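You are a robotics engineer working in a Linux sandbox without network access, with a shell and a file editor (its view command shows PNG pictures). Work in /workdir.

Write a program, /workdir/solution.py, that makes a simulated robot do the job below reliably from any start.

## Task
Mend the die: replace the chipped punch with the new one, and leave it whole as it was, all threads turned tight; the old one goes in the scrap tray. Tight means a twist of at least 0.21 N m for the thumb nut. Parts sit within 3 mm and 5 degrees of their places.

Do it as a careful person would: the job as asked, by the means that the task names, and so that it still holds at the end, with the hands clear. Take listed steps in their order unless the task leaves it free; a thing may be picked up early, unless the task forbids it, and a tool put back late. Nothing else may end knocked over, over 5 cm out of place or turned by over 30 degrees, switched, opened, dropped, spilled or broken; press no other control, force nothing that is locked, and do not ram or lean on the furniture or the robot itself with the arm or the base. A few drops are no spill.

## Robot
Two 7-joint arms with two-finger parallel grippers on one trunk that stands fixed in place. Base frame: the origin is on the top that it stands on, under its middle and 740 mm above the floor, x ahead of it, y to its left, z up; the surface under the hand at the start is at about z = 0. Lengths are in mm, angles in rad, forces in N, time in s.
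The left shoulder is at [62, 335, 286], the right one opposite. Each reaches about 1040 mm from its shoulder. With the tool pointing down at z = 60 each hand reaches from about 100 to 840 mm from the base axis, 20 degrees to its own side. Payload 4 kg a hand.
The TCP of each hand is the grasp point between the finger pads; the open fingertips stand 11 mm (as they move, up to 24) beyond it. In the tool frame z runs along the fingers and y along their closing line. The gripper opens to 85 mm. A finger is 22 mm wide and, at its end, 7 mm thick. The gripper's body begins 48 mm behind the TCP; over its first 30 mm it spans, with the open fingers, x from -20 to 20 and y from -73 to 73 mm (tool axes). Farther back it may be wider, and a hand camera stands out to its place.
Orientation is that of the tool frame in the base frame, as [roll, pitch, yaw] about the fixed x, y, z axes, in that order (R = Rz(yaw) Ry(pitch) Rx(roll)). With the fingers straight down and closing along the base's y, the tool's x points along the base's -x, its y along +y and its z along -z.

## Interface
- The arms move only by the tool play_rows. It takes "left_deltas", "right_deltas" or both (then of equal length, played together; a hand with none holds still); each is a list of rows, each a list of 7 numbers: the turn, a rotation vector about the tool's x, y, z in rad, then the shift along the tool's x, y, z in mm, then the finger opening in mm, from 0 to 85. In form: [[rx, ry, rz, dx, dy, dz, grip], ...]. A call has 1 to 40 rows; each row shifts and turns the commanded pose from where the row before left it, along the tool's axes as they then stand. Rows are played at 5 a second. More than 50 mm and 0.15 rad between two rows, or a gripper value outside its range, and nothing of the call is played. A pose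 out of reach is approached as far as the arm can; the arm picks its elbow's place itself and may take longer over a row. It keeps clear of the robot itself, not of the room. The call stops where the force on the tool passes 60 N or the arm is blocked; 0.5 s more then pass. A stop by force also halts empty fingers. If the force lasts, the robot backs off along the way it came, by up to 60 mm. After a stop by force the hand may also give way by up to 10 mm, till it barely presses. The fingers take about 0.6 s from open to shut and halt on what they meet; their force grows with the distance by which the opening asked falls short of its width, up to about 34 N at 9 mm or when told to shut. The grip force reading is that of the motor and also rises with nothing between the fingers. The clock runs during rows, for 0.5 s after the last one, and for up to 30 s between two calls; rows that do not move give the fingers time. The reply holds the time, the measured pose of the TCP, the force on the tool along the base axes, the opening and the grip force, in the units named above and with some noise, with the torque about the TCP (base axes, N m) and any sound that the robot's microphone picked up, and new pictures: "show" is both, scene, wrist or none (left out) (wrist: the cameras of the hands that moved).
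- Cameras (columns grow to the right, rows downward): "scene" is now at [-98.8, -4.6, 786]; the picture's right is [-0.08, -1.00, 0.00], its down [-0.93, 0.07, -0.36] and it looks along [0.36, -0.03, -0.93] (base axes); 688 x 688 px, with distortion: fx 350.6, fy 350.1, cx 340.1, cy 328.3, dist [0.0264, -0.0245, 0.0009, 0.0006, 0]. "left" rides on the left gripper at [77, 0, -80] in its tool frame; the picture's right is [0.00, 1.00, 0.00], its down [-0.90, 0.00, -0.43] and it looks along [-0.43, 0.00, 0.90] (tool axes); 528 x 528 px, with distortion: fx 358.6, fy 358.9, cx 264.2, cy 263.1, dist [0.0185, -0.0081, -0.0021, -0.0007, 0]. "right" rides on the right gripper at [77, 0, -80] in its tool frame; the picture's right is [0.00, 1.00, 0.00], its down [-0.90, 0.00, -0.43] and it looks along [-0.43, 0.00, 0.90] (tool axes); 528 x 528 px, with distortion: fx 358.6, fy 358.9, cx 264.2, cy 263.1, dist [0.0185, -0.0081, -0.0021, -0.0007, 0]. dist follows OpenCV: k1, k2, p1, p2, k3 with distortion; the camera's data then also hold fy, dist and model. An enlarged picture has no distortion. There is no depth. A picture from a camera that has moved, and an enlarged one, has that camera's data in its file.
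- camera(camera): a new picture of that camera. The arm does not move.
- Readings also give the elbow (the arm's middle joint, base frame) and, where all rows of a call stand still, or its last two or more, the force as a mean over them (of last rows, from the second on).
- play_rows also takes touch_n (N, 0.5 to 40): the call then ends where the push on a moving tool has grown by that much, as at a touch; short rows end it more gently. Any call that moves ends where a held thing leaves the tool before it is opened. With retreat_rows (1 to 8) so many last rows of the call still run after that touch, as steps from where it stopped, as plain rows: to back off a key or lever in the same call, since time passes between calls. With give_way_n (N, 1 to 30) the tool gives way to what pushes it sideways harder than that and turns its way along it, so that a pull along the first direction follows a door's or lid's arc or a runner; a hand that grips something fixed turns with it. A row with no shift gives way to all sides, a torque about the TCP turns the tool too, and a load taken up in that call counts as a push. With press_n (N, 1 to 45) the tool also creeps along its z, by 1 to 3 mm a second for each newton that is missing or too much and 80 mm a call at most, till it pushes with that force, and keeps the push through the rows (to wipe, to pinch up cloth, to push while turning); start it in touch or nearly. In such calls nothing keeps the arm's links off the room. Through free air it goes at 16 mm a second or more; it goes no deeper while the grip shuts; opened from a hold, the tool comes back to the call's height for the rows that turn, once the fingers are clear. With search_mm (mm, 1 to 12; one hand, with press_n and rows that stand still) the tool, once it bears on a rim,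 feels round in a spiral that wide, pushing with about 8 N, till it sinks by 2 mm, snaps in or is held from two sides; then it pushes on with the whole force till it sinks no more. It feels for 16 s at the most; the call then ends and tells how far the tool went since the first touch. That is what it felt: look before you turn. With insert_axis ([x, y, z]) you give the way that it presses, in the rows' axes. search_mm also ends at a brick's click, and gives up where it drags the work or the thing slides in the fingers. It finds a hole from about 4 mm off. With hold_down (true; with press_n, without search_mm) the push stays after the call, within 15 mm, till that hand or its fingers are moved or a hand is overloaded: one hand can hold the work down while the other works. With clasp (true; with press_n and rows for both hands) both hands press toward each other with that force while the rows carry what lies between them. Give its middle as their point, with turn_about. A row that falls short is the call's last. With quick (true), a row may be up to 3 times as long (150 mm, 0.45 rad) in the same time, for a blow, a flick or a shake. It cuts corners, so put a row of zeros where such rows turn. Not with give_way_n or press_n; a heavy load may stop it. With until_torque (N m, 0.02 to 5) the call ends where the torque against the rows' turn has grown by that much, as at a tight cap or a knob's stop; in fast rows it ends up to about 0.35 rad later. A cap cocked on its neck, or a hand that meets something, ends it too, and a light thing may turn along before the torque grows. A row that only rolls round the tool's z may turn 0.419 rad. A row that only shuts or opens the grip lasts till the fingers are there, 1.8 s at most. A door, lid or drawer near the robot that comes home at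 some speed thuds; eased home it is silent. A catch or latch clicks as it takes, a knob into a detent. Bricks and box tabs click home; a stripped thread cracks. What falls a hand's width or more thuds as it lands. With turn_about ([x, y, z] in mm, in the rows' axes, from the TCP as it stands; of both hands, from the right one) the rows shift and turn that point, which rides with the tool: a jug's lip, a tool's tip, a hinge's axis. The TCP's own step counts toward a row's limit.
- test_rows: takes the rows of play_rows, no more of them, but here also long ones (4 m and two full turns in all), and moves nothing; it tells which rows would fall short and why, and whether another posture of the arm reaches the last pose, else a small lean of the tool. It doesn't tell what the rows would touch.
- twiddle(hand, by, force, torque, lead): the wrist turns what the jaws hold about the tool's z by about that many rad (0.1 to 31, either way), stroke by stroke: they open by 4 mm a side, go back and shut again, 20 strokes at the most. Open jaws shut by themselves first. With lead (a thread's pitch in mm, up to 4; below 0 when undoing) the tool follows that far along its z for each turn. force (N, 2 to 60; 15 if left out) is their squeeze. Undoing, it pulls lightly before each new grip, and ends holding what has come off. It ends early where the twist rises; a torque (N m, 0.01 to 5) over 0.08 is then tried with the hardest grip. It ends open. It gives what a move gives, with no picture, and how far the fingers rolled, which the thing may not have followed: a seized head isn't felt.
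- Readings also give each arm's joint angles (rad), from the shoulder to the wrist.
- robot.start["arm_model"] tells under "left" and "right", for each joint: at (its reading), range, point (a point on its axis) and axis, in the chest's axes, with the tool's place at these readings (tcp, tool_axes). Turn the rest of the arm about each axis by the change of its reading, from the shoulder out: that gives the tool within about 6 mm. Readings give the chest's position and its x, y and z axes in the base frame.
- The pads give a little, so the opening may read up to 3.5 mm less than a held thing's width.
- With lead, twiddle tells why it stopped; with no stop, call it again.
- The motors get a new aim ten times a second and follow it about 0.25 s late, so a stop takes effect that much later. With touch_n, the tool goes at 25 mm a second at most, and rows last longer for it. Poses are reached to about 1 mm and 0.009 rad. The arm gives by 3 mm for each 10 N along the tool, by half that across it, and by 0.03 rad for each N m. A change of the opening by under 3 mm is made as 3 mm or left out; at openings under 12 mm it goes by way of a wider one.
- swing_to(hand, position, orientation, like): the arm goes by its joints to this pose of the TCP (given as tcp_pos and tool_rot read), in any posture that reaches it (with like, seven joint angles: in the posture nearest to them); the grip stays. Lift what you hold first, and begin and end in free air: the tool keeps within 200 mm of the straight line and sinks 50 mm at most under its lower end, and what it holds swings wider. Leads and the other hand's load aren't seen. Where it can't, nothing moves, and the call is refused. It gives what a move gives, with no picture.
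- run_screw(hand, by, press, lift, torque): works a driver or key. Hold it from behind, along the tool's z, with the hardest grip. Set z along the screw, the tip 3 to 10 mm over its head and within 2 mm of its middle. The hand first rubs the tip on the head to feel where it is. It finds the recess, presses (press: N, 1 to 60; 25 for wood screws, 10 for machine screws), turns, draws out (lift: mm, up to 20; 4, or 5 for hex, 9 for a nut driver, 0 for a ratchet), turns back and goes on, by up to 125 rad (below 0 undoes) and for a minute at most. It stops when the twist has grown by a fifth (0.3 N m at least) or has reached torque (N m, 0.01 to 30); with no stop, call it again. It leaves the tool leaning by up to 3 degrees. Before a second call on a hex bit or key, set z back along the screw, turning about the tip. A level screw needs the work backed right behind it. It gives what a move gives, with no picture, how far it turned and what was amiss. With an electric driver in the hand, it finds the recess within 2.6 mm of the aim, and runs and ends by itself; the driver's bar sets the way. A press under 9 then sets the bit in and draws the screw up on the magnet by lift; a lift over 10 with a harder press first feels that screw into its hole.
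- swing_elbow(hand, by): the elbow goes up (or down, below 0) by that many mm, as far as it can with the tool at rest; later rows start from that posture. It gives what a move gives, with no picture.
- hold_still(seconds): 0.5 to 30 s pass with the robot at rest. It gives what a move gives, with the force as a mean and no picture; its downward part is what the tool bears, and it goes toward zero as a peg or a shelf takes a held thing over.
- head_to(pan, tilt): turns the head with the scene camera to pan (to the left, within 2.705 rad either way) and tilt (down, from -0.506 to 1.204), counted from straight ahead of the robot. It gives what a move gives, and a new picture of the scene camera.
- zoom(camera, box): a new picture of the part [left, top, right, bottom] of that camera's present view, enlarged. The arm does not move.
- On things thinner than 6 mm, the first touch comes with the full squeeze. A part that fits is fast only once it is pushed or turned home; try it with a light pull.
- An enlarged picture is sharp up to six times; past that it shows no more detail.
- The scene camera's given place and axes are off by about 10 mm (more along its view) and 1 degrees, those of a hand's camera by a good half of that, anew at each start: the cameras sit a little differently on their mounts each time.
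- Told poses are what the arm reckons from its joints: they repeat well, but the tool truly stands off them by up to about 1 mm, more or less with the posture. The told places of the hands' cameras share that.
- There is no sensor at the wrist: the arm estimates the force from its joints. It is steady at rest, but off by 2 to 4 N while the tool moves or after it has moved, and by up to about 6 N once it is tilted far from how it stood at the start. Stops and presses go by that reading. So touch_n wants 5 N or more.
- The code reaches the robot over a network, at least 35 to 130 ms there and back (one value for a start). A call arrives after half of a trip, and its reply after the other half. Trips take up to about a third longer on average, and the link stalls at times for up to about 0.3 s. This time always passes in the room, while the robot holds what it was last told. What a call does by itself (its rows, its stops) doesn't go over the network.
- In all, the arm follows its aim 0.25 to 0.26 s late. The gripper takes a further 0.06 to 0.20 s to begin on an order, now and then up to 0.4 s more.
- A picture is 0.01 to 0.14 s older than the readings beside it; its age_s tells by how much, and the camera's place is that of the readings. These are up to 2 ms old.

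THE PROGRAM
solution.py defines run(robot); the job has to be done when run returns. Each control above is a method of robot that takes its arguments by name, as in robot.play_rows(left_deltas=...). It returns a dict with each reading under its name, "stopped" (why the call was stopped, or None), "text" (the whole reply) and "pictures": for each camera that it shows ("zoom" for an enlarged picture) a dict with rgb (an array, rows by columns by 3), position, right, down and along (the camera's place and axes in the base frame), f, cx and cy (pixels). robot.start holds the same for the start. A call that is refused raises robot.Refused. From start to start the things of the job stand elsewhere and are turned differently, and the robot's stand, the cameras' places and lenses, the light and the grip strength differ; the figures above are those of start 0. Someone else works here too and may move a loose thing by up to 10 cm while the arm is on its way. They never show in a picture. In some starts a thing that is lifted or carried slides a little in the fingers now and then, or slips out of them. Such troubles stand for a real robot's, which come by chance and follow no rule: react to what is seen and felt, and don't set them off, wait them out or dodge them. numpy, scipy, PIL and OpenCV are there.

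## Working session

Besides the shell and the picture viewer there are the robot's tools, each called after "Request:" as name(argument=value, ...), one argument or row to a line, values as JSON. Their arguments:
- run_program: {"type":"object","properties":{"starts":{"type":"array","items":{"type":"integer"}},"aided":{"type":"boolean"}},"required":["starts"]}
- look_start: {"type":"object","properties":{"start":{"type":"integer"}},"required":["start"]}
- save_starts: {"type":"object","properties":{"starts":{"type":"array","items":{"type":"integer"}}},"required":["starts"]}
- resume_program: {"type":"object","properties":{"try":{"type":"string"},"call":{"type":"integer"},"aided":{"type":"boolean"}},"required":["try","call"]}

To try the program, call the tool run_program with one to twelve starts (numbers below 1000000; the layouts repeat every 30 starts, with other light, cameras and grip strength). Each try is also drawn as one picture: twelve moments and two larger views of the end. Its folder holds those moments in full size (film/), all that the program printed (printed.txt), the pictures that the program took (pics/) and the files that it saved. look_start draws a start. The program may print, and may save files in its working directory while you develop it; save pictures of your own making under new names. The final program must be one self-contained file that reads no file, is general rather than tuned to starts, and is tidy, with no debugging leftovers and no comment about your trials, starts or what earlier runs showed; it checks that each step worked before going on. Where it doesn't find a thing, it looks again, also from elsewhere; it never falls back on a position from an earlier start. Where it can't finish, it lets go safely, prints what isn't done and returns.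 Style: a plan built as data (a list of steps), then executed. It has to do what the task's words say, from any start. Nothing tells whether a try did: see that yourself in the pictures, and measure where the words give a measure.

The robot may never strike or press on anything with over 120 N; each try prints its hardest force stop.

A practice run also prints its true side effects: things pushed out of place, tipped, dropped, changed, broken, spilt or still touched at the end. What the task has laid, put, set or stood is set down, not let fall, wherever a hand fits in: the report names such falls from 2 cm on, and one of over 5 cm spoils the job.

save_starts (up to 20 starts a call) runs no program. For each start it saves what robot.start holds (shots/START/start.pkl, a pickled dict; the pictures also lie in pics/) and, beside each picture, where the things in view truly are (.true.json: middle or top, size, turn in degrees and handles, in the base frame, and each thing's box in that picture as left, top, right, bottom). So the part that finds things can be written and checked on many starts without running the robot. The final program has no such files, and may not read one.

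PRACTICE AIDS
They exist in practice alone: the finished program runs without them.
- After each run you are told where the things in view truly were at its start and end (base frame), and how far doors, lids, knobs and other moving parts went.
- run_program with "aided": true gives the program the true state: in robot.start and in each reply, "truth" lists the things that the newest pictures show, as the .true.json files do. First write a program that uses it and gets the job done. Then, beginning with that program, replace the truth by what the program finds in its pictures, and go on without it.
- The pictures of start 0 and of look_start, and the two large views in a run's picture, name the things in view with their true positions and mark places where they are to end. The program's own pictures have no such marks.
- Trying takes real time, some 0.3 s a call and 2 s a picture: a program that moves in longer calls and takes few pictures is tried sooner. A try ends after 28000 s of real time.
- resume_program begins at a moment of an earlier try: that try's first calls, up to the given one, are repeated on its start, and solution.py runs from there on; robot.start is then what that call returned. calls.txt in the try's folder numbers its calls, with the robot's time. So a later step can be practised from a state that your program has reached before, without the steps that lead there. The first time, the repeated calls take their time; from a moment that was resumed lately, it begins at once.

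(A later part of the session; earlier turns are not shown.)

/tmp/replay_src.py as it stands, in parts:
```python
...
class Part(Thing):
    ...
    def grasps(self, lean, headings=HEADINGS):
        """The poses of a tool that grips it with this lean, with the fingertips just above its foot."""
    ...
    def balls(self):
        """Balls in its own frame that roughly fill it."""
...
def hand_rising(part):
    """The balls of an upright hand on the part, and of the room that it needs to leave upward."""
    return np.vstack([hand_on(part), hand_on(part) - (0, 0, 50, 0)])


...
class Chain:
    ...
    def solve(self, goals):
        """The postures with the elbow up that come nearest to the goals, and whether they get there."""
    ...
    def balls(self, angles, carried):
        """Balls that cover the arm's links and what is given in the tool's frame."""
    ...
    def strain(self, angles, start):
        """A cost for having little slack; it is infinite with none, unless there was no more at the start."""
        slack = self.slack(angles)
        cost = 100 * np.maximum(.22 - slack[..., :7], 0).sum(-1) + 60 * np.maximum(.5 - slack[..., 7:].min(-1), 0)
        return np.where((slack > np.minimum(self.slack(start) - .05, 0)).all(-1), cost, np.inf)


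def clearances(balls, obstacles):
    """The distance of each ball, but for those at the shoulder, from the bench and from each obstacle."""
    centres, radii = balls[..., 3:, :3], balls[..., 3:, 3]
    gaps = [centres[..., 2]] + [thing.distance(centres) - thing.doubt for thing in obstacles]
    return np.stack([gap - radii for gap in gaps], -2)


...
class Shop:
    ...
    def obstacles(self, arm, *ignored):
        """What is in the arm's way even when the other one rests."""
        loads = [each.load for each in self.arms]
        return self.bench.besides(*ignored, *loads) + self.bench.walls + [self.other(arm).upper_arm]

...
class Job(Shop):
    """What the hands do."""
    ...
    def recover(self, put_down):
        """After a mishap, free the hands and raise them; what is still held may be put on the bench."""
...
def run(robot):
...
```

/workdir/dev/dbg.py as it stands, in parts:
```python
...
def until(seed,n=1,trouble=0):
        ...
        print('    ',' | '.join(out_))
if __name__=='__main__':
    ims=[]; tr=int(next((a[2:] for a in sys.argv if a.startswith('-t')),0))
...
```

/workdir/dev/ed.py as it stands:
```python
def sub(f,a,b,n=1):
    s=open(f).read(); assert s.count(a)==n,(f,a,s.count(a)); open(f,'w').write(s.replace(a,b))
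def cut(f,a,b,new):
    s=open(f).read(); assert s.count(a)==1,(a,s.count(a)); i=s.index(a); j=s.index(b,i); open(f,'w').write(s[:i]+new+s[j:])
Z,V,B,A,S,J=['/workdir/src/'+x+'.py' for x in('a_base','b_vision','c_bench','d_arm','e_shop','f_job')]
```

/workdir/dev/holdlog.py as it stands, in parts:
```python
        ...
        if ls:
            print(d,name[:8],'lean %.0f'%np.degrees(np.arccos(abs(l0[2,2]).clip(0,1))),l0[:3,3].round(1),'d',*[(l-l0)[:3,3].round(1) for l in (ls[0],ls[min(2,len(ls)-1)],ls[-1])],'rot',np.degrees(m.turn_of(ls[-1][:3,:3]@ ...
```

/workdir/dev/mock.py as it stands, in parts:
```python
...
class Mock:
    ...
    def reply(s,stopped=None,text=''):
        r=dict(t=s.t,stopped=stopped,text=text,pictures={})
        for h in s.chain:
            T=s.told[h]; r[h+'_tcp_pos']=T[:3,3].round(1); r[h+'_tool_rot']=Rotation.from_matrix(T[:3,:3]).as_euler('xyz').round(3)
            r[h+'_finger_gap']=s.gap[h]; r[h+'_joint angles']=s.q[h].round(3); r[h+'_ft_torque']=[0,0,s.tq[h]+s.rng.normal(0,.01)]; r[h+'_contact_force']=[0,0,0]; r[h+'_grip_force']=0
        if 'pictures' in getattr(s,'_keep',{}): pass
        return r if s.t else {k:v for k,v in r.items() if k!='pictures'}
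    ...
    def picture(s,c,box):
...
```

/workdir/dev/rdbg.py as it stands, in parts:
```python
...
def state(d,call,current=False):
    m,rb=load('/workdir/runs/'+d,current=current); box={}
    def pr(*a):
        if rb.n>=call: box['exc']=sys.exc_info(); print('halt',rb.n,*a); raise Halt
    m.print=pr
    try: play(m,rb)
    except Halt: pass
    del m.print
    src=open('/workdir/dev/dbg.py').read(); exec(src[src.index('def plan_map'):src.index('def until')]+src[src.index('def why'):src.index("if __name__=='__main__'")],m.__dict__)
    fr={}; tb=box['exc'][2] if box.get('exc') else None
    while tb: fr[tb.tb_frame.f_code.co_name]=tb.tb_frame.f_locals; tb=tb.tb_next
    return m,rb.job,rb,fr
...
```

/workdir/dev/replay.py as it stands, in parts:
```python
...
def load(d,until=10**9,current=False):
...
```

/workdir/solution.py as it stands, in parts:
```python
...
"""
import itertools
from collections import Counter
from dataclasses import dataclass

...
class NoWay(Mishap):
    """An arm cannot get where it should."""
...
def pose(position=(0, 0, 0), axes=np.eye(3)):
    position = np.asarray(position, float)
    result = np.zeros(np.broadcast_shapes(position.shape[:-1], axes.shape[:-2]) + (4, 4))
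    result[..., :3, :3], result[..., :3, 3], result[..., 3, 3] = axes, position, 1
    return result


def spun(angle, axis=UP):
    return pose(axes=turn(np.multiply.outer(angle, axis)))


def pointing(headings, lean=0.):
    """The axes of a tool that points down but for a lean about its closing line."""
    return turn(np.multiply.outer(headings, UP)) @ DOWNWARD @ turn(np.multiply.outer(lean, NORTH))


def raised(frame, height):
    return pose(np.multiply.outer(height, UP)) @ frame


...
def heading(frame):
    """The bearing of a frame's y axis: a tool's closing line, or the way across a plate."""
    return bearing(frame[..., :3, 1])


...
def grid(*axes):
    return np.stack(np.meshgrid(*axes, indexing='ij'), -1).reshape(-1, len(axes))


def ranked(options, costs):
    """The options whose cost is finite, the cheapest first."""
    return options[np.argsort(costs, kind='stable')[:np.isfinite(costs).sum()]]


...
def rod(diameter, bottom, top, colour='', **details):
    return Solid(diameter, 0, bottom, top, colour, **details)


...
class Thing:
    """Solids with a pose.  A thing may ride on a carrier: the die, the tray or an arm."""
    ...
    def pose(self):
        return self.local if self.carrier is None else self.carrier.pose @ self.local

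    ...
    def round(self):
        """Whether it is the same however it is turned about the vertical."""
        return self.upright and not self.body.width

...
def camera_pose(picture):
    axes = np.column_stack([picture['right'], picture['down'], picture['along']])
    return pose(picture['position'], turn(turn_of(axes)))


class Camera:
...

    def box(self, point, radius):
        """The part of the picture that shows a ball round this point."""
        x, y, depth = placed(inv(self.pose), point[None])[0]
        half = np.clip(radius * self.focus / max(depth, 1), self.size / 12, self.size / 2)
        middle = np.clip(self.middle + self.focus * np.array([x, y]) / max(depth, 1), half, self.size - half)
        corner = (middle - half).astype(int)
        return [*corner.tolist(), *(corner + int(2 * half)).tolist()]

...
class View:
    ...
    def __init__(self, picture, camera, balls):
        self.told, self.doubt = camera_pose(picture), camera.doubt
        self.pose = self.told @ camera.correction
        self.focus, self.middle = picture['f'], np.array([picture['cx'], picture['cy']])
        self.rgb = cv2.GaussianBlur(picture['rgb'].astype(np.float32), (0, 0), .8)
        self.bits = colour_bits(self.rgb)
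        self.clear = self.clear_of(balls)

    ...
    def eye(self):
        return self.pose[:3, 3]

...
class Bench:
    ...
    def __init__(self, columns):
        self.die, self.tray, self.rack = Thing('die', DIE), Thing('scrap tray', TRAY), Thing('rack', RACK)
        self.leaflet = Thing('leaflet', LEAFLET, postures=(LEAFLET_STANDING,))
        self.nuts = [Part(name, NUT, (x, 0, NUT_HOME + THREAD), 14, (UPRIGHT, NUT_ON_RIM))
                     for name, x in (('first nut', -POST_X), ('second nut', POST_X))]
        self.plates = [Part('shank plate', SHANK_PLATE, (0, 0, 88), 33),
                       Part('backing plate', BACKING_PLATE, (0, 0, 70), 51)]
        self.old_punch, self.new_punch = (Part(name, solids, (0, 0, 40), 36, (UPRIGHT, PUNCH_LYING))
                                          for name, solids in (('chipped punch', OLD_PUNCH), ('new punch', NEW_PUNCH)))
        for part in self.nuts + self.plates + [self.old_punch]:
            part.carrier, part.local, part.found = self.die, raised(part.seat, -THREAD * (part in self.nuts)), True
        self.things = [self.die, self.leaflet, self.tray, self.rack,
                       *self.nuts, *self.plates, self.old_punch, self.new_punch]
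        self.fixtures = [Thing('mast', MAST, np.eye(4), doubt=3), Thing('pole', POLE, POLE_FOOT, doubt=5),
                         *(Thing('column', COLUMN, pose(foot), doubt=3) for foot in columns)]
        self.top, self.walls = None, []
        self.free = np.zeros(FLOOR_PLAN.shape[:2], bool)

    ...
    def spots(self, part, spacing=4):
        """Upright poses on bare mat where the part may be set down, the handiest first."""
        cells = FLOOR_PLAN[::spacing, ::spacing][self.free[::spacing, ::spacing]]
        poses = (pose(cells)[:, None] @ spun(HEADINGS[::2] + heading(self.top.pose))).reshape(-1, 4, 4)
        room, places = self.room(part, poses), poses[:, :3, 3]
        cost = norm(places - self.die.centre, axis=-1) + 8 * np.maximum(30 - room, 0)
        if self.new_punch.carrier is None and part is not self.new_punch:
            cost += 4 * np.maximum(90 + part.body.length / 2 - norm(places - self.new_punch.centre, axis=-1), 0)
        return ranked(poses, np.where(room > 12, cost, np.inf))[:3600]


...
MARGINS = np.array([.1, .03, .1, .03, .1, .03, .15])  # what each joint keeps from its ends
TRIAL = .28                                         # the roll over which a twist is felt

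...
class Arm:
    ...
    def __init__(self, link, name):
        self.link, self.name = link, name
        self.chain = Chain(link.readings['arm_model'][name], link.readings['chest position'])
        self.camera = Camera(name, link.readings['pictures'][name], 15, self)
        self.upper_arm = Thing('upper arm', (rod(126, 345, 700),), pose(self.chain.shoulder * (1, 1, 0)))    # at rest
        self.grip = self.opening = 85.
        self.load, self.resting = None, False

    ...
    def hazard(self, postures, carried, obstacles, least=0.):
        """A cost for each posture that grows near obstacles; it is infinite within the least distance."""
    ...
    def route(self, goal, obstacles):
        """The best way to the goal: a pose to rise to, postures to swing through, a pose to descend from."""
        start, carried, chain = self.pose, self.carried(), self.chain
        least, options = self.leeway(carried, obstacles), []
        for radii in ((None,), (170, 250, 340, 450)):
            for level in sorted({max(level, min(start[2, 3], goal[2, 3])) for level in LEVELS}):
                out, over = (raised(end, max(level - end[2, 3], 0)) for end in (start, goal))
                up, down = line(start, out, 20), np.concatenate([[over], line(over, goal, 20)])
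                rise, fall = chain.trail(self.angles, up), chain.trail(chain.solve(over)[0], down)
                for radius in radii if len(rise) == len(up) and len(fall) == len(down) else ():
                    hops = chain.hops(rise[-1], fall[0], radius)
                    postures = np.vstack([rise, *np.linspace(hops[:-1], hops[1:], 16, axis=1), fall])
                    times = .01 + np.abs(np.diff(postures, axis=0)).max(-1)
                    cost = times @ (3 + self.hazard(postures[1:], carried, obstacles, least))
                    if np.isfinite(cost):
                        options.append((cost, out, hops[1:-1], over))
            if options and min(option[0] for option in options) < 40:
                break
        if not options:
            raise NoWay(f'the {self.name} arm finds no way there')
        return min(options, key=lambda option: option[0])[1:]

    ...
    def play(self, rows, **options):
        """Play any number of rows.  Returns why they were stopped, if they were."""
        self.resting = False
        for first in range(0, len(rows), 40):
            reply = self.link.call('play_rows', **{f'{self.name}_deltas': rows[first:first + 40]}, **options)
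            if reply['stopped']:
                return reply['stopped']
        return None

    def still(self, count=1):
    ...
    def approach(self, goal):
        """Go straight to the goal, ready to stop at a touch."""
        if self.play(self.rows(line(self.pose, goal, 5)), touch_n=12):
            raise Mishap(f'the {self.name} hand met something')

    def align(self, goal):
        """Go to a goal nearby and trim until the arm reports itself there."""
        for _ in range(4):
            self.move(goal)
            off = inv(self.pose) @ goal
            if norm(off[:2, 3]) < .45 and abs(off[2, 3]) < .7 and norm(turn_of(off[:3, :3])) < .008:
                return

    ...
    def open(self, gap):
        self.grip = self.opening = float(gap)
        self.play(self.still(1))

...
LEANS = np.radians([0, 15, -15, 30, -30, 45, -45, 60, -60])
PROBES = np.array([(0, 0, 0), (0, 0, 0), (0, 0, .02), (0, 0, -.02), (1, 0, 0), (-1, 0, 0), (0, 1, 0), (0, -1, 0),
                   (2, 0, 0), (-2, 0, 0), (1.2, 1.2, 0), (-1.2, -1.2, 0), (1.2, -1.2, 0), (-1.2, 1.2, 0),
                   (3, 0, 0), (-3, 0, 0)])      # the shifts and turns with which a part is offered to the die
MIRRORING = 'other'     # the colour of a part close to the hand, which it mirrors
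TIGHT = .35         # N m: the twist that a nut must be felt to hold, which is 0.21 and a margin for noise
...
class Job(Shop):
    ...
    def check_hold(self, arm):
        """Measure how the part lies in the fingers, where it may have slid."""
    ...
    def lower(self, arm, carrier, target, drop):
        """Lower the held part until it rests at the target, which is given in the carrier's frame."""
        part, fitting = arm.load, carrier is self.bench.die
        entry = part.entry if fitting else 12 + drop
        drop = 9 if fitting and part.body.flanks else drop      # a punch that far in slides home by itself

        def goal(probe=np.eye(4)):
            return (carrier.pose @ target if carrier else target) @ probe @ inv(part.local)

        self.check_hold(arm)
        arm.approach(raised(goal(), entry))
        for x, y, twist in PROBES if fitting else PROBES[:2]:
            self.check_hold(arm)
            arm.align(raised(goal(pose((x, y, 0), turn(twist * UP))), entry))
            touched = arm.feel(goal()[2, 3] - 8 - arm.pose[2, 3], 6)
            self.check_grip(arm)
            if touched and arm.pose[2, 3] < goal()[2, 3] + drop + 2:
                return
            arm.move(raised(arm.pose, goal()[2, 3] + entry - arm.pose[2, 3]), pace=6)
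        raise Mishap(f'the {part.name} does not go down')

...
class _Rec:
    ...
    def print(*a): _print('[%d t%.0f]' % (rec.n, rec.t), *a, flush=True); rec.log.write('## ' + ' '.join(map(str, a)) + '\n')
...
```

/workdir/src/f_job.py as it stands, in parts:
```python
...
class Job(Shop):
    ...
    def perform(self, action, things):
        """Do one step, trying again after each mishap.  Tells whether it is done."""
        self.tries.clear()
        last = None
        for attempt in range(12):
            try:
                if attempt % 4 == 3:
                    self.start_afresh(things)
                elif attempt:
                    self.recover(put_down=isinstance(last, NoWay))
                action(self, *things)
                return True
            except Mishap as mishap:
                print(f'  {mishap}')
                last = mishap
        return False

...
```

```bash
cd /workdir; cp -r src old/src_v6; cat > /tmp/e.py <<'E'
exec(open('/workdir/dev/ed.py').read())
sub(Z,'import itertools\n','import itertools\nimport re\n')
# camera place by the tool's readings
sub(V,'''    def box(self, point, radius):''','''    def told(self, picture):
        """The told pose for a picture.  On a hand, the place is reckoned from the tool's, so that the two agree."""
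        told = camera_pose(picture)
        return pose((self.arm.pose @ self.mount)[:3, 3], told[:3, :3]) if self.arm else told

    def box(self, point, radius):''')
sub(V,'self.told, self.doubt = camera_pose(picture), camera.doubt','self.told, self.doubt = camera.told(picture), camera.doubt')
# margin of the robot to itself
sub(A,'''        self.upper_arm = Thing('upper arm', (rod(126, 345, 700),), pose(self.chain.shoulder * (1, 1, 0)))    # at rest
''','''        self.upper_arm = Thing('resting upper arm', (rod(126, 345, 700),), pose(self.chain.shoulder * (1, 1, 0)),
                               doubt=SELF_MARGIN)
''')
sub(A,'''TRIAL = .28 ''','''SELF_MARGIN = 20                                    # what the robot keeps between its arms
TRIAL = .28 ''')
sub(A,'''                    cost = times @ (3 + self.hazard(postures[1:], carried, obstacles, least))
''','''                    cost = times @ (3 + self.hazard(postures[1:], carried, obstacles, least))
                    cost += max(120 - level, 0) / 2
''')
sub(A,'''            if reply['stopped']:
                return reply['stopped']
        return None
''','''            if any(float(distance) > 3 for distance in re.findall(r'short by ([\\d.]+) mm', reply['text'])):
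                raise NoWay(f'the {self.name} arm falls short')
            if reply['stopped']:
                return reply['stopped']
        return None
''')
sub(B,'''        self.top, self.walls = None, []
''','''        self.columns, self.top, self.walls = np.array(columns), None, []
''')
sub(B,'''        if self.new_punch.carrier is None and part''','''        cost += 2 * np.maximum(250 - norm(places[:, None] - self.columns, axis=-1).min(-1), 0)
        if self.new_punch.carrier is None and part''')
# probes
cut(J,'PROBES = np.array(','MIRRORING =','''OFFERS = grid(np.arange(-2.8, 2.8, 1.1), np.arange(-2.2, 2.3, 1.1), [0, -.02, .02])     # shifts in x and y, and turns
OFFERS = ranked(OFFERS, norm((OFFERS + (.9, 0, 0)) * (1, 1.1, 60), axis=-1))    # with which a part is tried on the die
''')
cut(J,'''        def goal(probe=np.eye(4)):''','''            touched = arm.feel''','''        offers = OFFERS[(OFFERS[:, 2] == 0) | (not part.round)][:16] if fitting else np.zeros((2, 3))

        def goal(x=0, y=0, twist=0):
            shift = pose(pointing(heading(arm.pose)) @ (x, y, 0))
            return shift @ (carrier.pose @ target if carrier else target) @ spun(twist) @ inv(part.local)

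        self.check_hold(arm)
        arm.approach(raised(goal(), entry))
        for offer in offers:
            self.check_hold(arm)
            arm.align(raised(goal(*offer), entry))
''')
sub(J,'''home by itself

        offers''','''home by itself
        offers''')
E
python /tmp/e.py; dev/build.sh; cat dev/build.sh dev/all.sh; python - <<'E'
import solution as s
print(s.OFFERS[:16].round(2).tolist()); print(s.OFFERS[s.OFFERS[:,2]==0][:16].round(1).tolist())
E
```

```text
1861 solution.py
#!/bin/sh
cd /workdir
if [ "$1" = final ]; then cat src/[a-z]_*.py > solution.py; else cat src/[a-z]_*.py dev/rec_tail.py > solution.py; fi
python3 -m py_compile solution.py && wc -l solution.py
#!/bin/bash
# usage: all.sh OUT flags seeds...
export OMP_NUM_THREADS=1 OPENBLAS_NUM_THREADS=1; cd /workdir; out=$1; fl=$2; shift 2
printf '%s\n' "$@" | xargs -P2 -I{} python3 dev/mock.py {} $fl > $out 2>&1
[[-0.6, 0.0, 0.0], [-1.7, 0.0, 0.0], [-0.6, 0.0, -0.02], [-0.6, 0.0, 0.02], [-0.6, -1.1, 0.0], [-0.6, 1.1, 0.0], [0.5, 0.0, 0.0], [-1.7, 0.0, -0.02], [-1.7, 0.0, 0.02], [-1.7, -1.1, 0.0], [-1.7, 1.1, 0.0], [-0.6, -1.1, -0.02], [-0.6, -1.1, 0.02], [-0.6, 1.1, -0.02], [-0.6, 1.1, 0.02], [0.5, 0.0, -0.02]]
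[[-0.6, 0.0, 0.0], [-1.7, 0.0, 0.0], [-0.6, -1.1, 0.0], [-0.6, 1.1, 0.0], [0.5, 0.0, 0.0], [-1.7, -1.1, 0.0], [-1.7, 1.1, 0.0], [0.5, -1.1, 0.0], [0.5, 1.1, 0.0], [-2.8, 0.0, 0.0], [-2.8, -1.1, 0.0], [-2.8, 1.1, 0.0], [-0.6, -2.2, 0.0], [-0.6, 2.2, 0.0], [1.6, 0.0, 0.0], [-1.7, -2.2, 0.0]]
```

```bash
cd /workdir; sed -i 's/\* (1, 1.1, 60), axis=-1))/* (1, 1.1, 70), axis=-1))/' src/f_job.py; dev/build.sh; time dev/all.sh /tmp/all0.txt -t0 14 2 11 13 18 21 23 25 0 1 3 4; cut -c1-260 /tmp/all0.txt
```

```text
1861 solution.py
2 BAD ['new punch', 'old'] t 85 real 32 {'zoom': 25, 'swing': 25, 'test': 9, 'play': 2} [] ['neither hand gets at the first nut', 'neither hand gets at the first nut', 'neither hand gets at the first nut', 'neither hand gets at the first nut', 'neither hand ge
14 ok [] t 1448 real 86 {'zoom': 168, 'swing': 93, 'test': 49, 'play': 627} [(684, 'LOADHIT new punch rack')] []
11 ok [] t 1269 real 73 {'zoom': 139, 'swing': 104, 'test': 56, 'play': 436} [] []
13 ok [] t 1290 real 70 {'zoom': 139, 'swing': 107, 'test': 56, 'play': 434} [] []
18 ok [] t 1281 real 70 {'zoom': 139, 'swing': 101, 'test': 56, 'play': 433} [] []
21 ok [] t 1263 real 65 {'zoom': 139, 'swing': 101, 'test': 56, 'play': 435} [] []
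23 ok [] t 1426 real 69 {'zoom': 162, 'swing': 95, 'test': 54, 'play': 594} [] []
25 ok [] t 1307 real 69 {'zoom': 150, 'swing': 78, 'test': 52, 'play': 528} [] []
0 ok [] t 1280 real 72 {'zoom': 139, 'play': 436, 'swing': 104, 'test': 56} [] []
1 ok [] t 1193 real 70 {'zoom': 139, 'swing': 70, 'test': 55, 'play': 437} [] []
3 ok [] t 1209 real 72 {'zoom': 139, 'swing': 77, 'test': 56, 'play': 434} [] []
4 ok [] t 1284 real 72 {'zoom': 139, 'swing': 103, 'test': 56, 'play': 436} [] []
real	7m13.416s
user	13m33.873s
sys	0m3.474s
```

```bash
cd /workdir; cat > /tmp/a.py <<'E'
import sys; sys.argv=['x']
src=open('/workdir/dev/dbg.py').read(); exec(src[:src.index("if __name__=='__main__'")])
m,job,fr,box=until(2)
nut=job.bench.nuts[0]; print([n.centre for n in job.bench.nuts], job.bench.columns, [a.chain.shoulder for a in job.arms])
for arm in job.arms:
    g=nut.grasps(0.); q,ok=arm.chain.solve(g); obs=job.obstacles(arm,nut); names=['bench']+[t.name for t in obs]
    gaps=clearances(arm.chain.balls(q,hand_rising(nut)),obs)
    G=gaps.min(-1); st=arm.chain.strain(q,arm.angles)
    print(arm.name,[(int(o),names[x.argmin()][:8],round(x.min()),int(gaps[i,x.argmin()].argmin())+3,bool(np.isfinite(s))) for i,(o,x,s) in enumerate(zip(ok,G,st))])
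E
OMP_NUM_THREADS=1 python /tmp/a.py
```

```text
2 t75 unscrew the first nut | neither hand gets at the first nut | perform>take_off>unscrew>strokes>reach_nut []
[array([  41.69, -201.6 ,  105.5 ]), array([  82.21, -105.82,  105.5 ])] [[  59.9 -329.9    0. ]
 [  59.9  330.1    0. ]] [array([ 64.6, 332.7, 285.9]), array([  60. , -335.3,  285.9])]
left [(1, 'resting ', -2, 14, False), (1, 'resting ', -2, 14, True), (1, 'resting ', -2, 14, True), (1, 'resting ', -2, 14, True), (1, 'resting ', -2, 14, True), (1, 'resting ', -2, 14, True), (1, 'resting ', -2, 14, True), (1, 'resting ', -2, 14, True), (1, 'resting ', -2, 14, True), (1, 'resting ', -12, 169, True), (1, 'resting ', -17, 169, True), (1, 'column', -18, 173, True), (1, 'column', -30, 173, True), (1, 'column', -31, 173, True), (1, 'column', -19, 173, True), (1, 'resting ', -17, 171, True), (1, 'resting ', -12, 171, True), (1, 'resting ', -2, 14, True), (1, 'resting ', -2, 14, True), (1, 'resting ', -2, 14, True), (1, 'resting ', -2, 14, True), (1, 'resting ', -2, 14, True), (1, 'resting ', -2, 14, True), (1, 'resting ', -2, 14, False)]
right [(1, 'shank pl', 2, 95, False), (1, 'shank pl', 2, 95, False), (1, 'shank pl', 2, 95, False), (1, 'shank pl', 2, 95, False), (1, 'shank pl', 2, 95, False), (1, 'shank pl', 2, 95, False), (1, 'column', 1, 144, False), (1, 'column', 1, 144, False), (1, 'shank pl', 2, 93, False), (1, 'column', -3, 169, False), (1, 'column', -13, 59, False), (1, 'column', -18, 173, False), (1, 'column', -30, 173, False), (1, 'column', -31, 173, False), (1, 'column', -19, 173, False), (1, 'column', -13, 61, False), (1, 'column', -4, 61, False), (1, 'shank pl', 2, 71, False), (1, 'column', 1, 166, False), (1, 'column', 1, 166, False), (1, 'shank pl', 2, 73, False), (1, 'shank pl', 2, 73, False), (1,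 'shank pl', 2, 73, False), (1, 'shank pl', 2, 72, False)]
```

```bash
cd /workdir; cat > /tmp/e.py <<'E'
exec(open('/workdir/dev/ed.py').read())
sub(A,'''        self.upper_arm = Thing('resting upper arm', (rod(126, 345, 700),), pose(self.chain.shoulder * (1, 1, 0)),
                               doubt=SELF_MARGIN)
''','''        self.upper_arm = Thing('resting upper arm', (rod(126, 345, 700),), pose(self.chain.shoulder * (1, 1, 0)))
''')
sub(A,'''SELF_MARGIN = 20                                    # what the robot keeps between its arms
''','')
sub(J,'self.recover(put_down=isinstance(last, NoWay))','self.recover(put_down=isinstance(last, NoWay) and attempt % 2 == 0)')
E
python /tmp/e.py; dev/build.sh; cat > /tmp/a.py <<'E'
import sys; sys.argv=['x']
src=open('/workdir/dev/dbg.py').read(); exec(src[:src.index("if __name__=='__main__'")])
import io,contextlib
for seed in (14,2,23):
    L=Job.lower
    def lower(job,arm,carrier,target,drop):
        if carrier is None: print(seed,arm.load.name,arm.name,target[:2,3],'lean %.0f'%np.degrees(np.arccos(-arm.pose[2,2].clip(-1,1))),file=sys.stderr)
        if arm.load is job.bench.old_punch: raise Stop
        L(job,arm,carrier,target,drop)
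    Job.lower=lower
    try:
        with contextlib.redirect_stdout(io.StringIO()): run(Mock(seed))
    except Stop: pass
    Job.lower=L
E
OMP_NUM_THREADS=1 python /tmp/a.py
```

```text
1859 solution.py14 first nut left [ 260. -180.] lean 0
14 second nut left [ 120. -180.] lean 0
14 shank plate left [ 220. -240.] lean 0
14 backing plate left [200.  60.] lean 15
2 first nut left [140. -40.] lean 0
2 second nut left [ 180. -160.] lean 0
2 shank plate left [ 240. -260.] lean 0
2 backing plate left [ -60. -220.] lean 0
23 first nut left [ 220. -140.] lean 0
23 second nut left [220. -80.] lean 0
23 shank plate left [ 240. -260.] lean 0
23 backing plate left [ -20. -160.] lean 0
```

Request:
run_program(
  starts=[134,92,101,103,108,111,113,115,90,91,93,97],
  aided=true,
)

```text
start 134: the program ran to its end; ended at 1759 s after 1189 calls; force stops 0; side effects: none; picture: runs/019_start134/film.png
truly, at the start (base frame, mm): die base middle [21.0, -149.0, 57.0], turned 98.0 degrees; punch plate middle [21.0, -149.0, 65.0], turned 98.0 degrees; punch middle [-14.0, 156.0, 6.0], turned -55.0 degrees; backing plate middle [21.0, -149.0, 79.0], turned 98.0 degrees; shank plate middle [21.0, -149.0, 106.0], turned 98.0 degrees; thumb nut middle [29.0, -200.0, 105.0], turned 98.0 degrees; thumb nut middle [14.0, -97.0, 105.0], turned 98.0 degrees; scrap tray top [185.0, -70.0, 4.0], turned -96.0 degrees
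truly, at the end (base frame, mm): die base middle [22.0, -149.0, 57.0], turned 98.0 degrees; punch plate middle [21.0, -149.0, 65.0], turned 98.0 degrees; backing plate middle [21.0, -149.0, 79.0], turned 98.0 degrees; shank plate middle [22.0, -149.0, 106.0], turned 98.0 degrees; thumb nut middle [29.0, -200.0, 105.0], turned 68.0 degrees; thumb nut middle [14.0, -97.0, 105.0], turned 91.0 degrees; chipped punch middle [186.0, -73.0, 26.0], turned 114.0 degrees; scrap tray top [185.0, -70.0, 4.0], turned -96.0 degrees
[0 t0] look round
[10 t24] take stock of the bench
[34 t69] find the scrap tray
[34 t69] find the new punch
[55 t98] unscrew the first nut
[158 t285]   the left arm was stopped: stopped (left hand): the held thing left the tool; the commanded pose is now the measured one
[166 t289] unscrew the second nut
[359 t564] lift off the shank plate
[402 t624] lift off the backing plate
[434 t668] put the chipped punch in the scrap tray
[461 t705] put in the new punch
[529 t812] put back the backing plate
[638 t983] put back the shank plate
[663 t1029]   the shank plate has slipped out of the fingers
[735 t1122]   the left arm was stopped: stopped in row 2 (left hand): the held thing left the tool; the commanded pose is now the measured one
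[747 t1135] screw the first nut on tight
[914 t1394] screw the second nut on tight
[1183 t1747] take the hands away
[1189 t1759] The die is mended.

start 92: the program ran to its end; ended at 1602 s after 1072 calls; force stops 0; side effects: none; picture: runs/019_start92/film.png
truly, at the start (base frame, mm): die base middle [62.0, -154.0, 57.0], turned 67.0 degrees; punch plate middle [62.0, -154.0, 65.0], turned 67.0 degrees; punch middle [238.0, -82.0, 22.0], turned -140.0 degrees; backing plate middle [62.0, -154.0, 79.0], turned 67.0 degrees; shank plate middle [62.0, -154.0, 106.0], turned 67.0 degrees; thumb nut middle [42.0, -202.0, 105.0], turned 67.0 degrees; thumb nut middle [82.0, -106.0, 105.0], turned 67.0 degrees; scrap tray top [127.0, 150.0, 4.0], turned 100.0 degrees
truly, at the end (base frame, mm): die base middle [62.0, -154.0, 57.0], turned 67.0 degrees; punch plate middle [62.0, -153.0, 65.0], turned 67.0 degrees; backing plate middle [62.0, -154.0, 79.0], turned 67.0 degrees; shank plate middle [62.0, -154.0, 106.0], turned 67.0 degrees; thumb nut middle [42.0, -202.0, 105.0], turned -99.0 degrees; thumb nut middle [82.0, -106.0, 105.0], turned 158.0 degrees; chipped punch middle [131.0, 129.0, 26.0], turned -64.0 degrees; scrap tray top [127.0, 150.0, 4.0], turned 100.0 degrees
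[0 t0] look round
[11 t24] take stock of the bench
[37 t72] find the scrap tray
[37 t72] find the new punch
[56 t94] unscrew the first nut
[252 t373] unscrew the second nut
[355 t562] lift off the shank plate
[391 t609] lift off the backing plate
[431 t662] put the chipped punch in the scrap tray
[465 t717] put in the new punch
[494 t756] put back the backing plate
[534 t812] put back the shank plate
[587 t886] screw the first nut on tight
[884 t1287] screw the second nut on tight
[1068 t1592] take the hands away
[1072 t1602] The die is mended.

start 101: the program ran to its end; ended at 1902 s after 1148 calls; force stops 0; side effects: none; picture: runs/019_start101/film.png
truly, at the start (base frame, mm): die base middle [124.0, -71.0, 57.0], turned 96.0 degrees; punch plate middle [124.0, -71.0, 65.0], turned 96.0 degrees; punch middle [62.0, 50.0, 22.0], turned -178.0 degrees; backing plate middle [124.0, -71.0, 79.0], turned 96.0 degrees; shank plate middle [124.0, -71.0, 106.0], turned 96.0 degrees; thumb nut middle [129.0, -122.0, 105.0], turned 96.0 degrees; thumb nut middle [119.0, -19.0, 105.0], turned 96.0 degrees; scrap tray top [188.0, 144.0, 4.0], turned 159.0 degrees; scrap tray middle [188.0, 144.0, 13.0], turned 159.0 degrees
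truly, at the end (base frame, mm): die base middle [124.0, -71.0, 57.0], turned 96.0 degrees; die spring middle [129.0, -123.0, 40.0], turned 96.0 degrees; punch plate middle [124.0, -71.0, 65.0], turned 96.0 degrees; pilot pin middle [126.0, -93.0, 62.0], turned 96.0 degrees; pilot pin middle [122.0, -49.0, 62.0], turned 96.0 degrees; punch middle [124.0, -71.0, 62.0], turned -158.0 degrees; backing plate middle [227.0, -236.0, 9.0], turned 120.0 degrees; shank plate middle [56.0, -168.0, 18.0], turned 99.0 degrees; thumb nut middle [242.0, -140.0, 8.0], turned -140.0 degrees; thumb nut middle [242.0, -81.0, 8.0], turned -141.0 degrees; chipped punch middle [189.0, 143.0, 26.0], turned 130.0 degrees; scrap tray top [188.0, 144.0, 4.0], turned 159.0 degrees
[0 t0] look round
[14 t30] take stock of the bench
[38 t75] find the scrap tray
[38 t75] find the new punch
[57 t100] unscrew the first nut
[154 t288] unscrew the second nut
[243 t467] lift off the shank plate
[262 t492]   the left arm was stopped: stopped (left hand): the held thing left the tool; the commanded pose is now the measured one
[275 t513] lift off the backing plate
[308 t558] put the chipped punch in the scrap tray
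[338 t599] put in the new punch
[394 t694] put back the backing plate
[407 t716]   the backing plate is not where it was
[504 t873]   the backing plate is nowhere to be seen
[525 t904]   the backing plate is not where it was
[638 t1087]   the backing plate is nowhere to be seen
[659 t1118]   the backing plate is not where it was
[755 t1276]   the backing plate is nowhere to be seen
[776 t1306]   the backing plate is not where it was
[889 t1488]   the backing plate is nowhere to be seen
[910 t1518]   the backing plate is not where it was
[1014 t1677]   the backing plate is nowhere to be seen
[1037 t1709]   the backing plate is not where it was
[1143 t1890]   the backing plate is nowhere to be seen
[1148 t1902] Not done: put back the backing plate; put back the shank plate; screw the first nut on tight; screw the second nut on tight; take the hands away.

start 103: the program ran to its end; ended at 1370 s after 817 calls; force stops 0; side effects: none; picture: runs/019_start103/film.png
truly, at the start (base frame, mm): die base middle [231.0, -60.0, 57.0], turned 98.0 degrees; punch plate middle [231.0, -60.0, 65.0], turned 98.0 degrees; punch middle [66.0, -126.0, 22.0], turned -57.0 degrees; backing plate middle [231.0, -60.0, 79.0], turned 98.0 degrees; shank plate middle [231.0, -60.0, 106.0], turned 98.0 degrees; thumb nut middle [238.0, -112.0, 105.0], turned 98.0 degrees; thumb nut middle [224.0, -9.0, 105.0], turned 98.0 degrees; scrap tray top [129.0, 176.0, 4.0], turned 79.0 degrees
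truly, at the end (base frame, mm): die base middle [231.0, -60.0, 57.0], turned 98.0 degrees; die spring middle [238.0, -112.0, 40.0], turned 98.0 degrees; punch plate middle [231.0, -60.0, 65.0], turned 98.0 degrees; backing plate middle [231.0, -60.0, 79.0], turned 98.0 degrees; shank plate middle [231.0, -60.0, 106.0], turned 98.0 degrees; thumb nut middle [238.0, -112.0, 105.0], turned 49.0 degrees; thumb nut middle [224.0, -9.0, 105.0], turned 118.0 degrees; chipped punch middle [129.0, 179.0, 26.0], turned 94.0 degrees; scrap tray top [129.0, 176.0, 4.0], turned 79.0 degrees
[0 t0] look round
[10 t24] take stock of the bench
[35 t69] find the scrap tray
[35 t69] find the new punch
[54 t92] unscrew the first nut
[141 t269] unscrew the second nut
[244 t463] lift off the shank plate
[279 t508] lift off the backing plate
[312 t556] put the chipped punch in the scrap tray
[371 t649] put in the new punch
[408 t707] put back the backing plate
[448 t763] put back the shank plate
[489 t816] screw the first nut on tight
[659 t1101] screw the second nut on tight
[812 t1359] take the hands away
[817 t1370] The die is mended.

start 108: the program ran to its end; ended at 1378 s after 836 calls; force stops 0; side effects: none; picture: runs/019_start108/film.png
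truly, at the start (base frame, mm): die base middle [151.0, -51.0, 57.0], turned 124.0 degrees; punch plate middle [151.0, -51.0, 65.0], turned 124.0 degrees; punch middle [49.0, -206.0, 22.0], turned 138.0 degrees; backing plate middle [151.0, -51.0, 79.0], turned 124.0 degrees; shank plate middle [151.0, -51.0, 106.0], turned 124.0 degrees; thumb nut middle [180.0, -94.0, 105.0], turned 124.0 degrees; thumb nut middle [122.0, -8.0, 105.0], turned 124.0 degrees; scrap tray top [203.0, 188.0, 4.0], turned 66.0 degrees; scrap tray middle [203.0, 188.0, 13.0], turned 66.0 degrees
truly, at the end (base frame, mm): die base middle [151.0, -51.0, 57.0], turned 123.0 degrees; die spring middle [180.0, -95.0, 40.0], turned 124.0 degrees; punch plate middle [151.0, -51.0, 65.0], turned 123.0 degrees; backing plate middle [151.0, -51.0, 79.0], turned 123.0 degrees; shank plate middle [151.0, -51.0, 106.0], turned 123.0 degrees; thumb nut middle [180.0, -95.0, 105.0], turned -80.0 degrees; thumb nut middle [123.0, -8.0, 105.0], turned -126.0 degrees; chipped punch middle [204.0, 189.0, 26.0], turned 82.0 degrees; scrap tray top [203.0, 188.0, 4.0], turned 66.0 degrees
[0 t0] look round
[10 t24] take stock of the bench
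[35 t70] find the scrap tray
[35 t70] find the new punch
[54 t91] unscrew the first nut
[152 t277] unscrew the second nut
[246 t452] lift off the shank plate
[282 t496] lift off the backing plate
[316 t544] put the chipped punch in the scrap tray
[372 t633] put in the new punch
[413 t702] put back the backing plate
[446 t748] put back the shank plate
[484 t794] screw the first nut on tight
[662 t1089] screw the second nut on tight
[830 t1365] take the hands away
[836 t1377] The die is mended.

start 111: the program ran to its end; ended at 1420 s after 814 calls; force stops 0; side effects: none; picture: runs/019_start111/film.png
truly, at the start (base frame, mm): die base middle [150.0, -70.0, 57.0], turned 84.0 degrees; punch plate middle [150.0, -70.0, 65.0], turned 84.0 degrees; punch middle [112.0, 49.0, 22.0], turned -27.0 degrees; backing plate middle [150.0, -70.0, 79.0], turned 84.0 degrees; shank plate middle [150.0, -70.0, 106.0], turned 84.0 degrees; thumb nut middle [145.0, -121.0, 105.0], turned 84.0 degrees; thumb nut middle [155.0, -18.0, 105.0], turned 84.0 degrees; scrap tray top [192.0, 198.0, 4.0], turned 87.0 degrees; scrap tray middle [192.0, 198.0, 13.0], turned 87.0 degrees
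truly, at the end (base frame, mm): die base middle [151.0, -69.0, 57.0], turned 84.0 degrees; die spring middle [146.0, -121.0, 40.0], turned 84.0 degrees; punch plate middle [151.0, -69.0, 65.0], turned 84.0 degrees; backing plate middle [151.0, -69.0, 79.0], turned 84.0 degrees; shank plate middle [151.0, -69.0, 106.0], turned 84.0 degrees; thumb nut middle [146.0, -121.0, 105.0], turned 155.0 degrees; thumb nut middle [156.0, -18.0, 105.0], turned 157.0 degrees; chipped punch middle [193.0, 201.0, 26.0], turned 87.0 degrees; scrap tray top [192.0, 198.0, 4.0], turned 87.0 degrees
[0 t0] look round
[10 t24] take stock of the bench
[33 t70] find the scrap tray
[33 t70] find the new punch
[52 t92] unscrew the first nut
[144 t277] unscrew the second nut
[234 t457] lift off the shank plate
[267 t503] lift off the backing plate
[302 t550] put the chipped punch in the scrap tray
[358 t646] put in the new punch
[390 t690] put back the backing plate
[429 t752] put back the shank plate
[465 t800] screw the first nut on tight
[649 t1116] screw the second nut on tight
[810 t1411] take the hands away
[814 t1420] The die is mended.

start 113: the program ran to its end; ended at 1578 s after 978 calls; force stops 0; side effects: none; picture: runs/019_start113/film.png
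truly, at the start (base frame, mm): die base middle [107.0, -149.0, 57.0], turned 80.0 degrees; punch plate middle [107.0, -149.0, 65.0], turned 80.0 degrees; punch middle [39.0, 192.0, 22.0], turned -33.0 degrees; backing plate middle [107.0, -149.0, 79.0], turned 80.0 degrees; shank plate middle [107.0, -149.0, 106.0], turned 80.0 degrees; thumb nut middle [98.0, -200.0, 105.0], turned 80.0 degrees; thumb nut middle [116.0, -97.0, 105.0], turned 80.0 degrees; scrap tray top [211.0, 98.0, 4.0], turned 127.0 degrees
truly, at the end (base frame, mm): die base middle [107.0, -149.0, 57.0], turned 80.0 degrees; punch plate middle [107.0, -149.0, 65.0], turned 80.0 degrees; backing plate middle [108.0, -149.0, 79.0], turned 80.0 degrees; shank plate middle [107.0, -149.0, 106.0], turned 80.0 degrees; thumb nut middle [98.0, -200.0, 105.0], turned -128.0 degrees; thumb nut middle [116.0, -98.0, 105.0], turned 153.0 degrees; chipped punch middle [224.0, 79.0, 26.0], turned 112.0 degrees; scrap tray top [211.0, 98.0, 4.0], turned 127.0 degrees
[0 t0] look round
[10 t24] take stock of the bench
[35 t73] find the scrap tray
[35 t73] find the new punch
[55 t101] unscrew the first nut
[236 t381] unscrew the second nut
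[329 t566] lift off the shank plate
[366 t613] lift off the backing plate
[400 t659] put the chipped punch in the scrap tray
[429 t700] put in the new punch
[488 t805] put back the backing plate
[537 t884] put back the shank plate
[570 t927] screw the first nut on tight
[828 t1310] screw the second nut on tight
[973 t1567] take the hands away
[978 t1578] The die is mended.

start 115: the program ran to its end; ended at 1319 s after 834 calls; force stops 0; side effects: none; picture: runs/019_start115/film.png
truly, at the start (base frame, mm): die base middle [181.0, -169.0, 57.0], turned 69.0 degrees; punch plate middle [181.0, -169.0, 65.0], turned 69.0 degrees; punch middle [109.0, -26.0, 22.0], turned -57.0 degrees; backing plate middle [181.0, -169.0, 79.0], turned 69.0 degrees; shank plate middle [181.0, -169.0, 106.0], turned 69.0 degrees; thumb nut middle [163.0, -218.0, 105.0], turned 69.0 degrees; thumb nut middle [200.0, -120.0, 105.0], turned 69.0 degrees; scrap tray top [145.0, 96.0, 4.0], turned 111.0 degrees
truly, at the end (base frame, mm): die base middle [181.0, -169.0, 57.0], turned 69.0 degrees; die spring middle [162.0, -218.0, 40.0], turned 69.0 degrees; punch plate middle [181.0, -169.0, 65.0], turned 69.0 degrees; backing plate middle [181.0, -169.0, 79.0], turned 69.0 degrees; shank plate middle [181.0, -169.0, 106.0], turned 69.0 degrees; thumb nut middle [163.0, -218.0, 105.0], turned 46.0 degrees; thumb nut middle [199.0, -121.0, 105.0], turned 142.0 degrees; chipped punch middle [152.0, 76.0, 26.0], turned 96.0 degrees; scrap tray top [145.0, 96.0, 4.0], turned 111.0 degrees
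[0 t0] look round
[10 t24] take stock of the bench
[36 t72] find the scrap tray
[36 t72] find the new punch
[55 t95] unscrew the first nut
[185 t311] unscrew the second nut
[283 t493] lift off the shank plate
[317 t540] lift off the backing plate
[351 t583] put the chipped punch in the scrap tray
[380 t623] put in the new punch
[406 t664] put back the backing plate
[436 t704] put back the shank plate
[483 t768] screw the first nut on tight
[676 t1050] screw the second nut on tight
[830 t1311] take the hands away
[834 t1319] The die is mended.

start 90: the program ran to its end; ended at 1505 s after 873 calls; force stops 0; side effects: none; picture: runs/019_start90/film.png
truly, at the start (base frame, mm): die base middle [202.0, 14.0, 57.0], turned -140.0 degrees; die spring middle [242.0, 47.0, 40.0], turned -140.0 degrees; punch plate middle [202.0, 14.0, 65.0], turned -140.0 degrees; punch middle [230.0, -116.0, 22.0], turned 126.0 degrees; backing plate middle [202.0, 14.0, 79.0], turned -140.0 degrees; shank plate middle [202.0, 14.0, 106.0], turned -140.0 degrees; thumb nut middle [242.0, 47.0, 105.0], turned -140.0 degrees; thumb nut middle [162.0, -19.0, 105.0], turned -140.0 degrees; scrap tray top [123.0, -172.0, 4.0], turned -17.0 degrees; leaflet middle [510.0, -52.0, 133.0], turned -104.0 degrees
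truly, at the end (base frame, mm): die base middle [202.0, 15.0, 57.0], turned -140.0 degrees; die spring middle [162.0, -18.0, 40.0], turned -140.0 degrees; punch plate middle [202.0, 15.0, 65.0], turned -140.0 degrees; backing plate middle [203.0, 15.0, 79.0], turned -140.0 degrees; shank plate middle [202.0, 15.0, 106.0], turned -140.0 degrees; thumb nut middle [242.0, 48.0, 105.0], turned -138.0 degrees; thumb nut middle [162.0, -19.0, 105.0], turned -126.0 degrees; chipped punch middle [123.0, -174.0, 26.0], turned -92.0 degrees; scrap tray top [123.0, -172.0, 4.0], turned -17.0 degrees
[0 t0] look round
[12 t28] take stock of the bench
[39 t77] find the scrap tray
[39 t77] find the new punch
[57 t101] unscrew the first nut
[149 t286] unscrew the second nut
[245 t473] lift off the shank plate
[280 t518] lift off the backing plate
[314 t566] put the chipped punch in the scrap tray
[370 t664] put in the new punch
[398 t706] put back the backing plate
[487 t840] put back the shank plate
[534 t913] screw the first nut on tight
[701 t1201] screw the second nut on tight
[868 t1494] take the hands away
[873 t1504] The die is mended.

start 91: the program ran to its end; ended at 1222 s after 751 calls; force stops 0; side effects: none; picture: runs/019_start91/film.png
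truly, at the start (base frame, mm): die base middle [207.0, -202.0, 57.0], turned -90.0 degrees; die spring middle [206.0, -254.0, 40.0], turned -90.0 degrees; punch plate middle [207.0, -202.0, 65.0], turned -90.0 degrees; punch middle [284.0, -321.0, 22.0], turned -177.0 degrees; backing plate middle [207.0, -202.0, 79.0], turned -90.0 degrees; shank plate middle [207.0, -202.0, 106.0], turned -90.0 degrees; thumb nut middle [207.0, -150.0, 105.0], turned -90.0 degrees; thumb nut middle [206.0, -254.0, 105.0], turned -90.0 degrees; scrap tray top [344.0, -570.0, 4.0], turned -32.0 degrees; leaflet middle [448.0, -91.0, 133.0], turned -49.0 degrees; scrap tray middle [344.0, -570.0, 13.0], turned -32.0 degrees
truly, at the end (base frame, mm): die base middle [207.0, -202.0, 57.0], turned -90.0 degrees; punch plate middle [207.0, -202.0, 65.0], turned -90.0 degrees; punch middle [207.0, -202.0, 62.0], turned 168.0 degrees; backing plate middle [207.0, -202.0, 79.0], turned -91.0 degrees; shank plate middle [207.0, -202.0, 106.0], turned -90.0 degrees; thumb nut middle [207.0, -150.0, 105.0], turned -20.0 degrees; thumb nut middle [207.0, -254.0, 105.0], turned 26.0 degrees; chipped punch middle [345.0, -571.0, 26.0], turned 148.0 degrees; scrap tray top [344.0, -570.0, 4.0], turned -32.0 degrees; leaflet middle [448.0, -91.0, 133.0], turned -49.0 degrees
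[0 t0] look round
[9 t23] take stock of the bench
[31 t64] find the scrap tray
[31 t64] find the new punch
[47 t81] unscrew the first nut
[142 t259] unscrew the second nut
[237 t441] lift off the shank plate
[268 t479] lift off the backing plate
[302 t522] put the chipped punch in the scrap tray
[361 t610] put in the new punch
[397 t658] put back the backing plate
[431 t702] put back the shank plate
[466 t743] screw the first nut on tight
[596 t966] screw the second nut on tight
[748 t1215] take the hands away
[751 t1222] The die is mended.

start 93: the program ran to its end; ended at 1354 s after 782 calls; force stops 0; side effects: none; picture: runs/019_start93/film.png
truly, at the start (base frame, mm): die base middle [179.0, -96.0, 57.0], turned -38.0 degrees; punch plate middle [179.0, -96.0, 65.0], turned -38.0 degrees; punch middle [201.0, -396.0, 22.0], turned -140.0 degrees; backing plate middle [179.0, -96.0, 79.0], turned -38.0 degrees; shank plate middle [179.0, -96.0, 106.0], turned -38.0 degrees; thumb nut middle [138.0, -64.0, 105.0], turned -38.0 degrees; thumb nut middle [220.0, -128.0, 105.0], turned -38.0 degrees; scrap tray top [407.0, -435.0, 4.0], turned -78.0 degrees; leaflet middle [372.0, 45.0, 133.0], turned -57.0 degrees; scrap tray middle [407.0, -435.0, 13.0], turned -78.0 degrees
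truly, at the end (base frame, mm): die base middle [178.0, -96.0, 57.0], turned -38.0 degrees; die spring middle [137.0, -64.0, 40.0], turned -38.0 degrees; punch plate middle [178.0, -96.0, 65.0], turned -38.0 degrees; backing plate middle [178.0, -96.0, 79.0], turned -38.0 degrees; shank plate middle [178.0, -96.0, 106.0], turned -38.0 degrees; thumb nut middle [137.0, -64.0, 105.0], turned 48.0 degrees; thumb nut middle [219.0, -128.0, 105.0], turned -41.0 degrees; chipped punch middle [408.0, -434.0, 26.0], turned 177.0 degrees; scrap tray top [407.0, -435.0, 4.0], turned -78.0 degrees; leaflet middle [372.0, 45.0, 133.0], turned -57.0 degrees
[0 t0] look round
[9 t23] take stock of the bench
[29 t66] find the scrap tray
[29 t66] find the new punch
[45 t84] unscrew the first nut
[135 t269] unscrew the second nut
[225 t454] lift off the shank plate
[251 t490]   the left hand met something
[260 t499] lift off the backing plate
[294 t545] put the chipped punch in the scrap tray
[345 t629] put in the new punch
[376 t682] put back the backing plate
[414 t740] put back the shank plate
[446 t781] screw the first nut on tight
[610 t1064] screw the second nut on tight
[778 t1345] take the hands away
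[782 t1354] The die is mended.

start 97: the program ran to its end; ended at 1556 s after 1001 calls; force stops 0; side effects: none; picture: runs/019_start97/film.png
truly, at the start (base frame, mm): die base middle [219.0, -276.0, 57.0], turned -4.0 degrees; die spring middle [271.0, -280.0, 40.0], turned -4.0 degrees; punch plate middle [219.0, -276.0, 65.0], turned -4.0 degrees; backing plate middle [219.0, -276.0, 79.0], turned -4.0 degrees; shank plate middle [219.0, -276.0, 106.0], turned -4.0 degrees; thumb nut middle [168.0, -272.0, 105.0], turned -4.0 degrees; thumb nut middle [271.0, -280.0, 105.0], turned -4.0 degrees; scrap tray top [341.0, -588.0, 4.0], turned -43.0 degrees; leaflet middle [508.0, -89.0, 133.0], turned -62.0 degrees; scrap tray middle [341.0, -588.0, 13.0], turned -43.0 degrees
truly, at the end (base frame, mm): die base middle [220.0, -275.0, 57.0], turned -4.0 degrees; die spring middle [168.0, -271.0, 40.0], turned -4.0 degrees; punch plate middle [219.0, -275.0, 65.0], turned -4.0 degrees; backing plate middle [219.0, -275.0, 79.0], turned -5.0 degrees; shank plate middle [219.0, -276.0, 106.0], turned -5.0 degrees; thumb nut middle [168.0, -271.0, 105.0], turned -71.0 degrees; thumb nut middle [271.0, -279.0, 105.0], turned 63.0 degrees; chipped punch middle [342.0, -589.0, 26.0], turned -43.0 degrees; scrap tray top [341.0, -588.0, 4.0], turned -43.0 degrees; leaflet middle [508.0, -89.0, 133.0], turned -62.0 degrees
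[0 t0] look round
[10 t24] take stock of the bench
[32 t68] find the scrap tray
[32 t68] find the new punch
[56 t103] unscrew the first nut
[236 t384] unscrew the second nut
[329 t564] lift off the shank plate
[346 t586]   the left arm was stopped: stopped in row 1 (left hand): the held thing left the tool; the commanded pose is now the measured one
[390 t652] lift off the backing plate
[425 t704] put the chipped punch in the scrap tray
[482 t792] put in the new punch
[511 t833] put back the backing plate
[551 t890] put back the shank plate
[582 t937] screw the first nut on tight
[851 t1302] screw the second nut on tight
[997 t1547] take the hands away
[1001 t1556] The die is mended.
```

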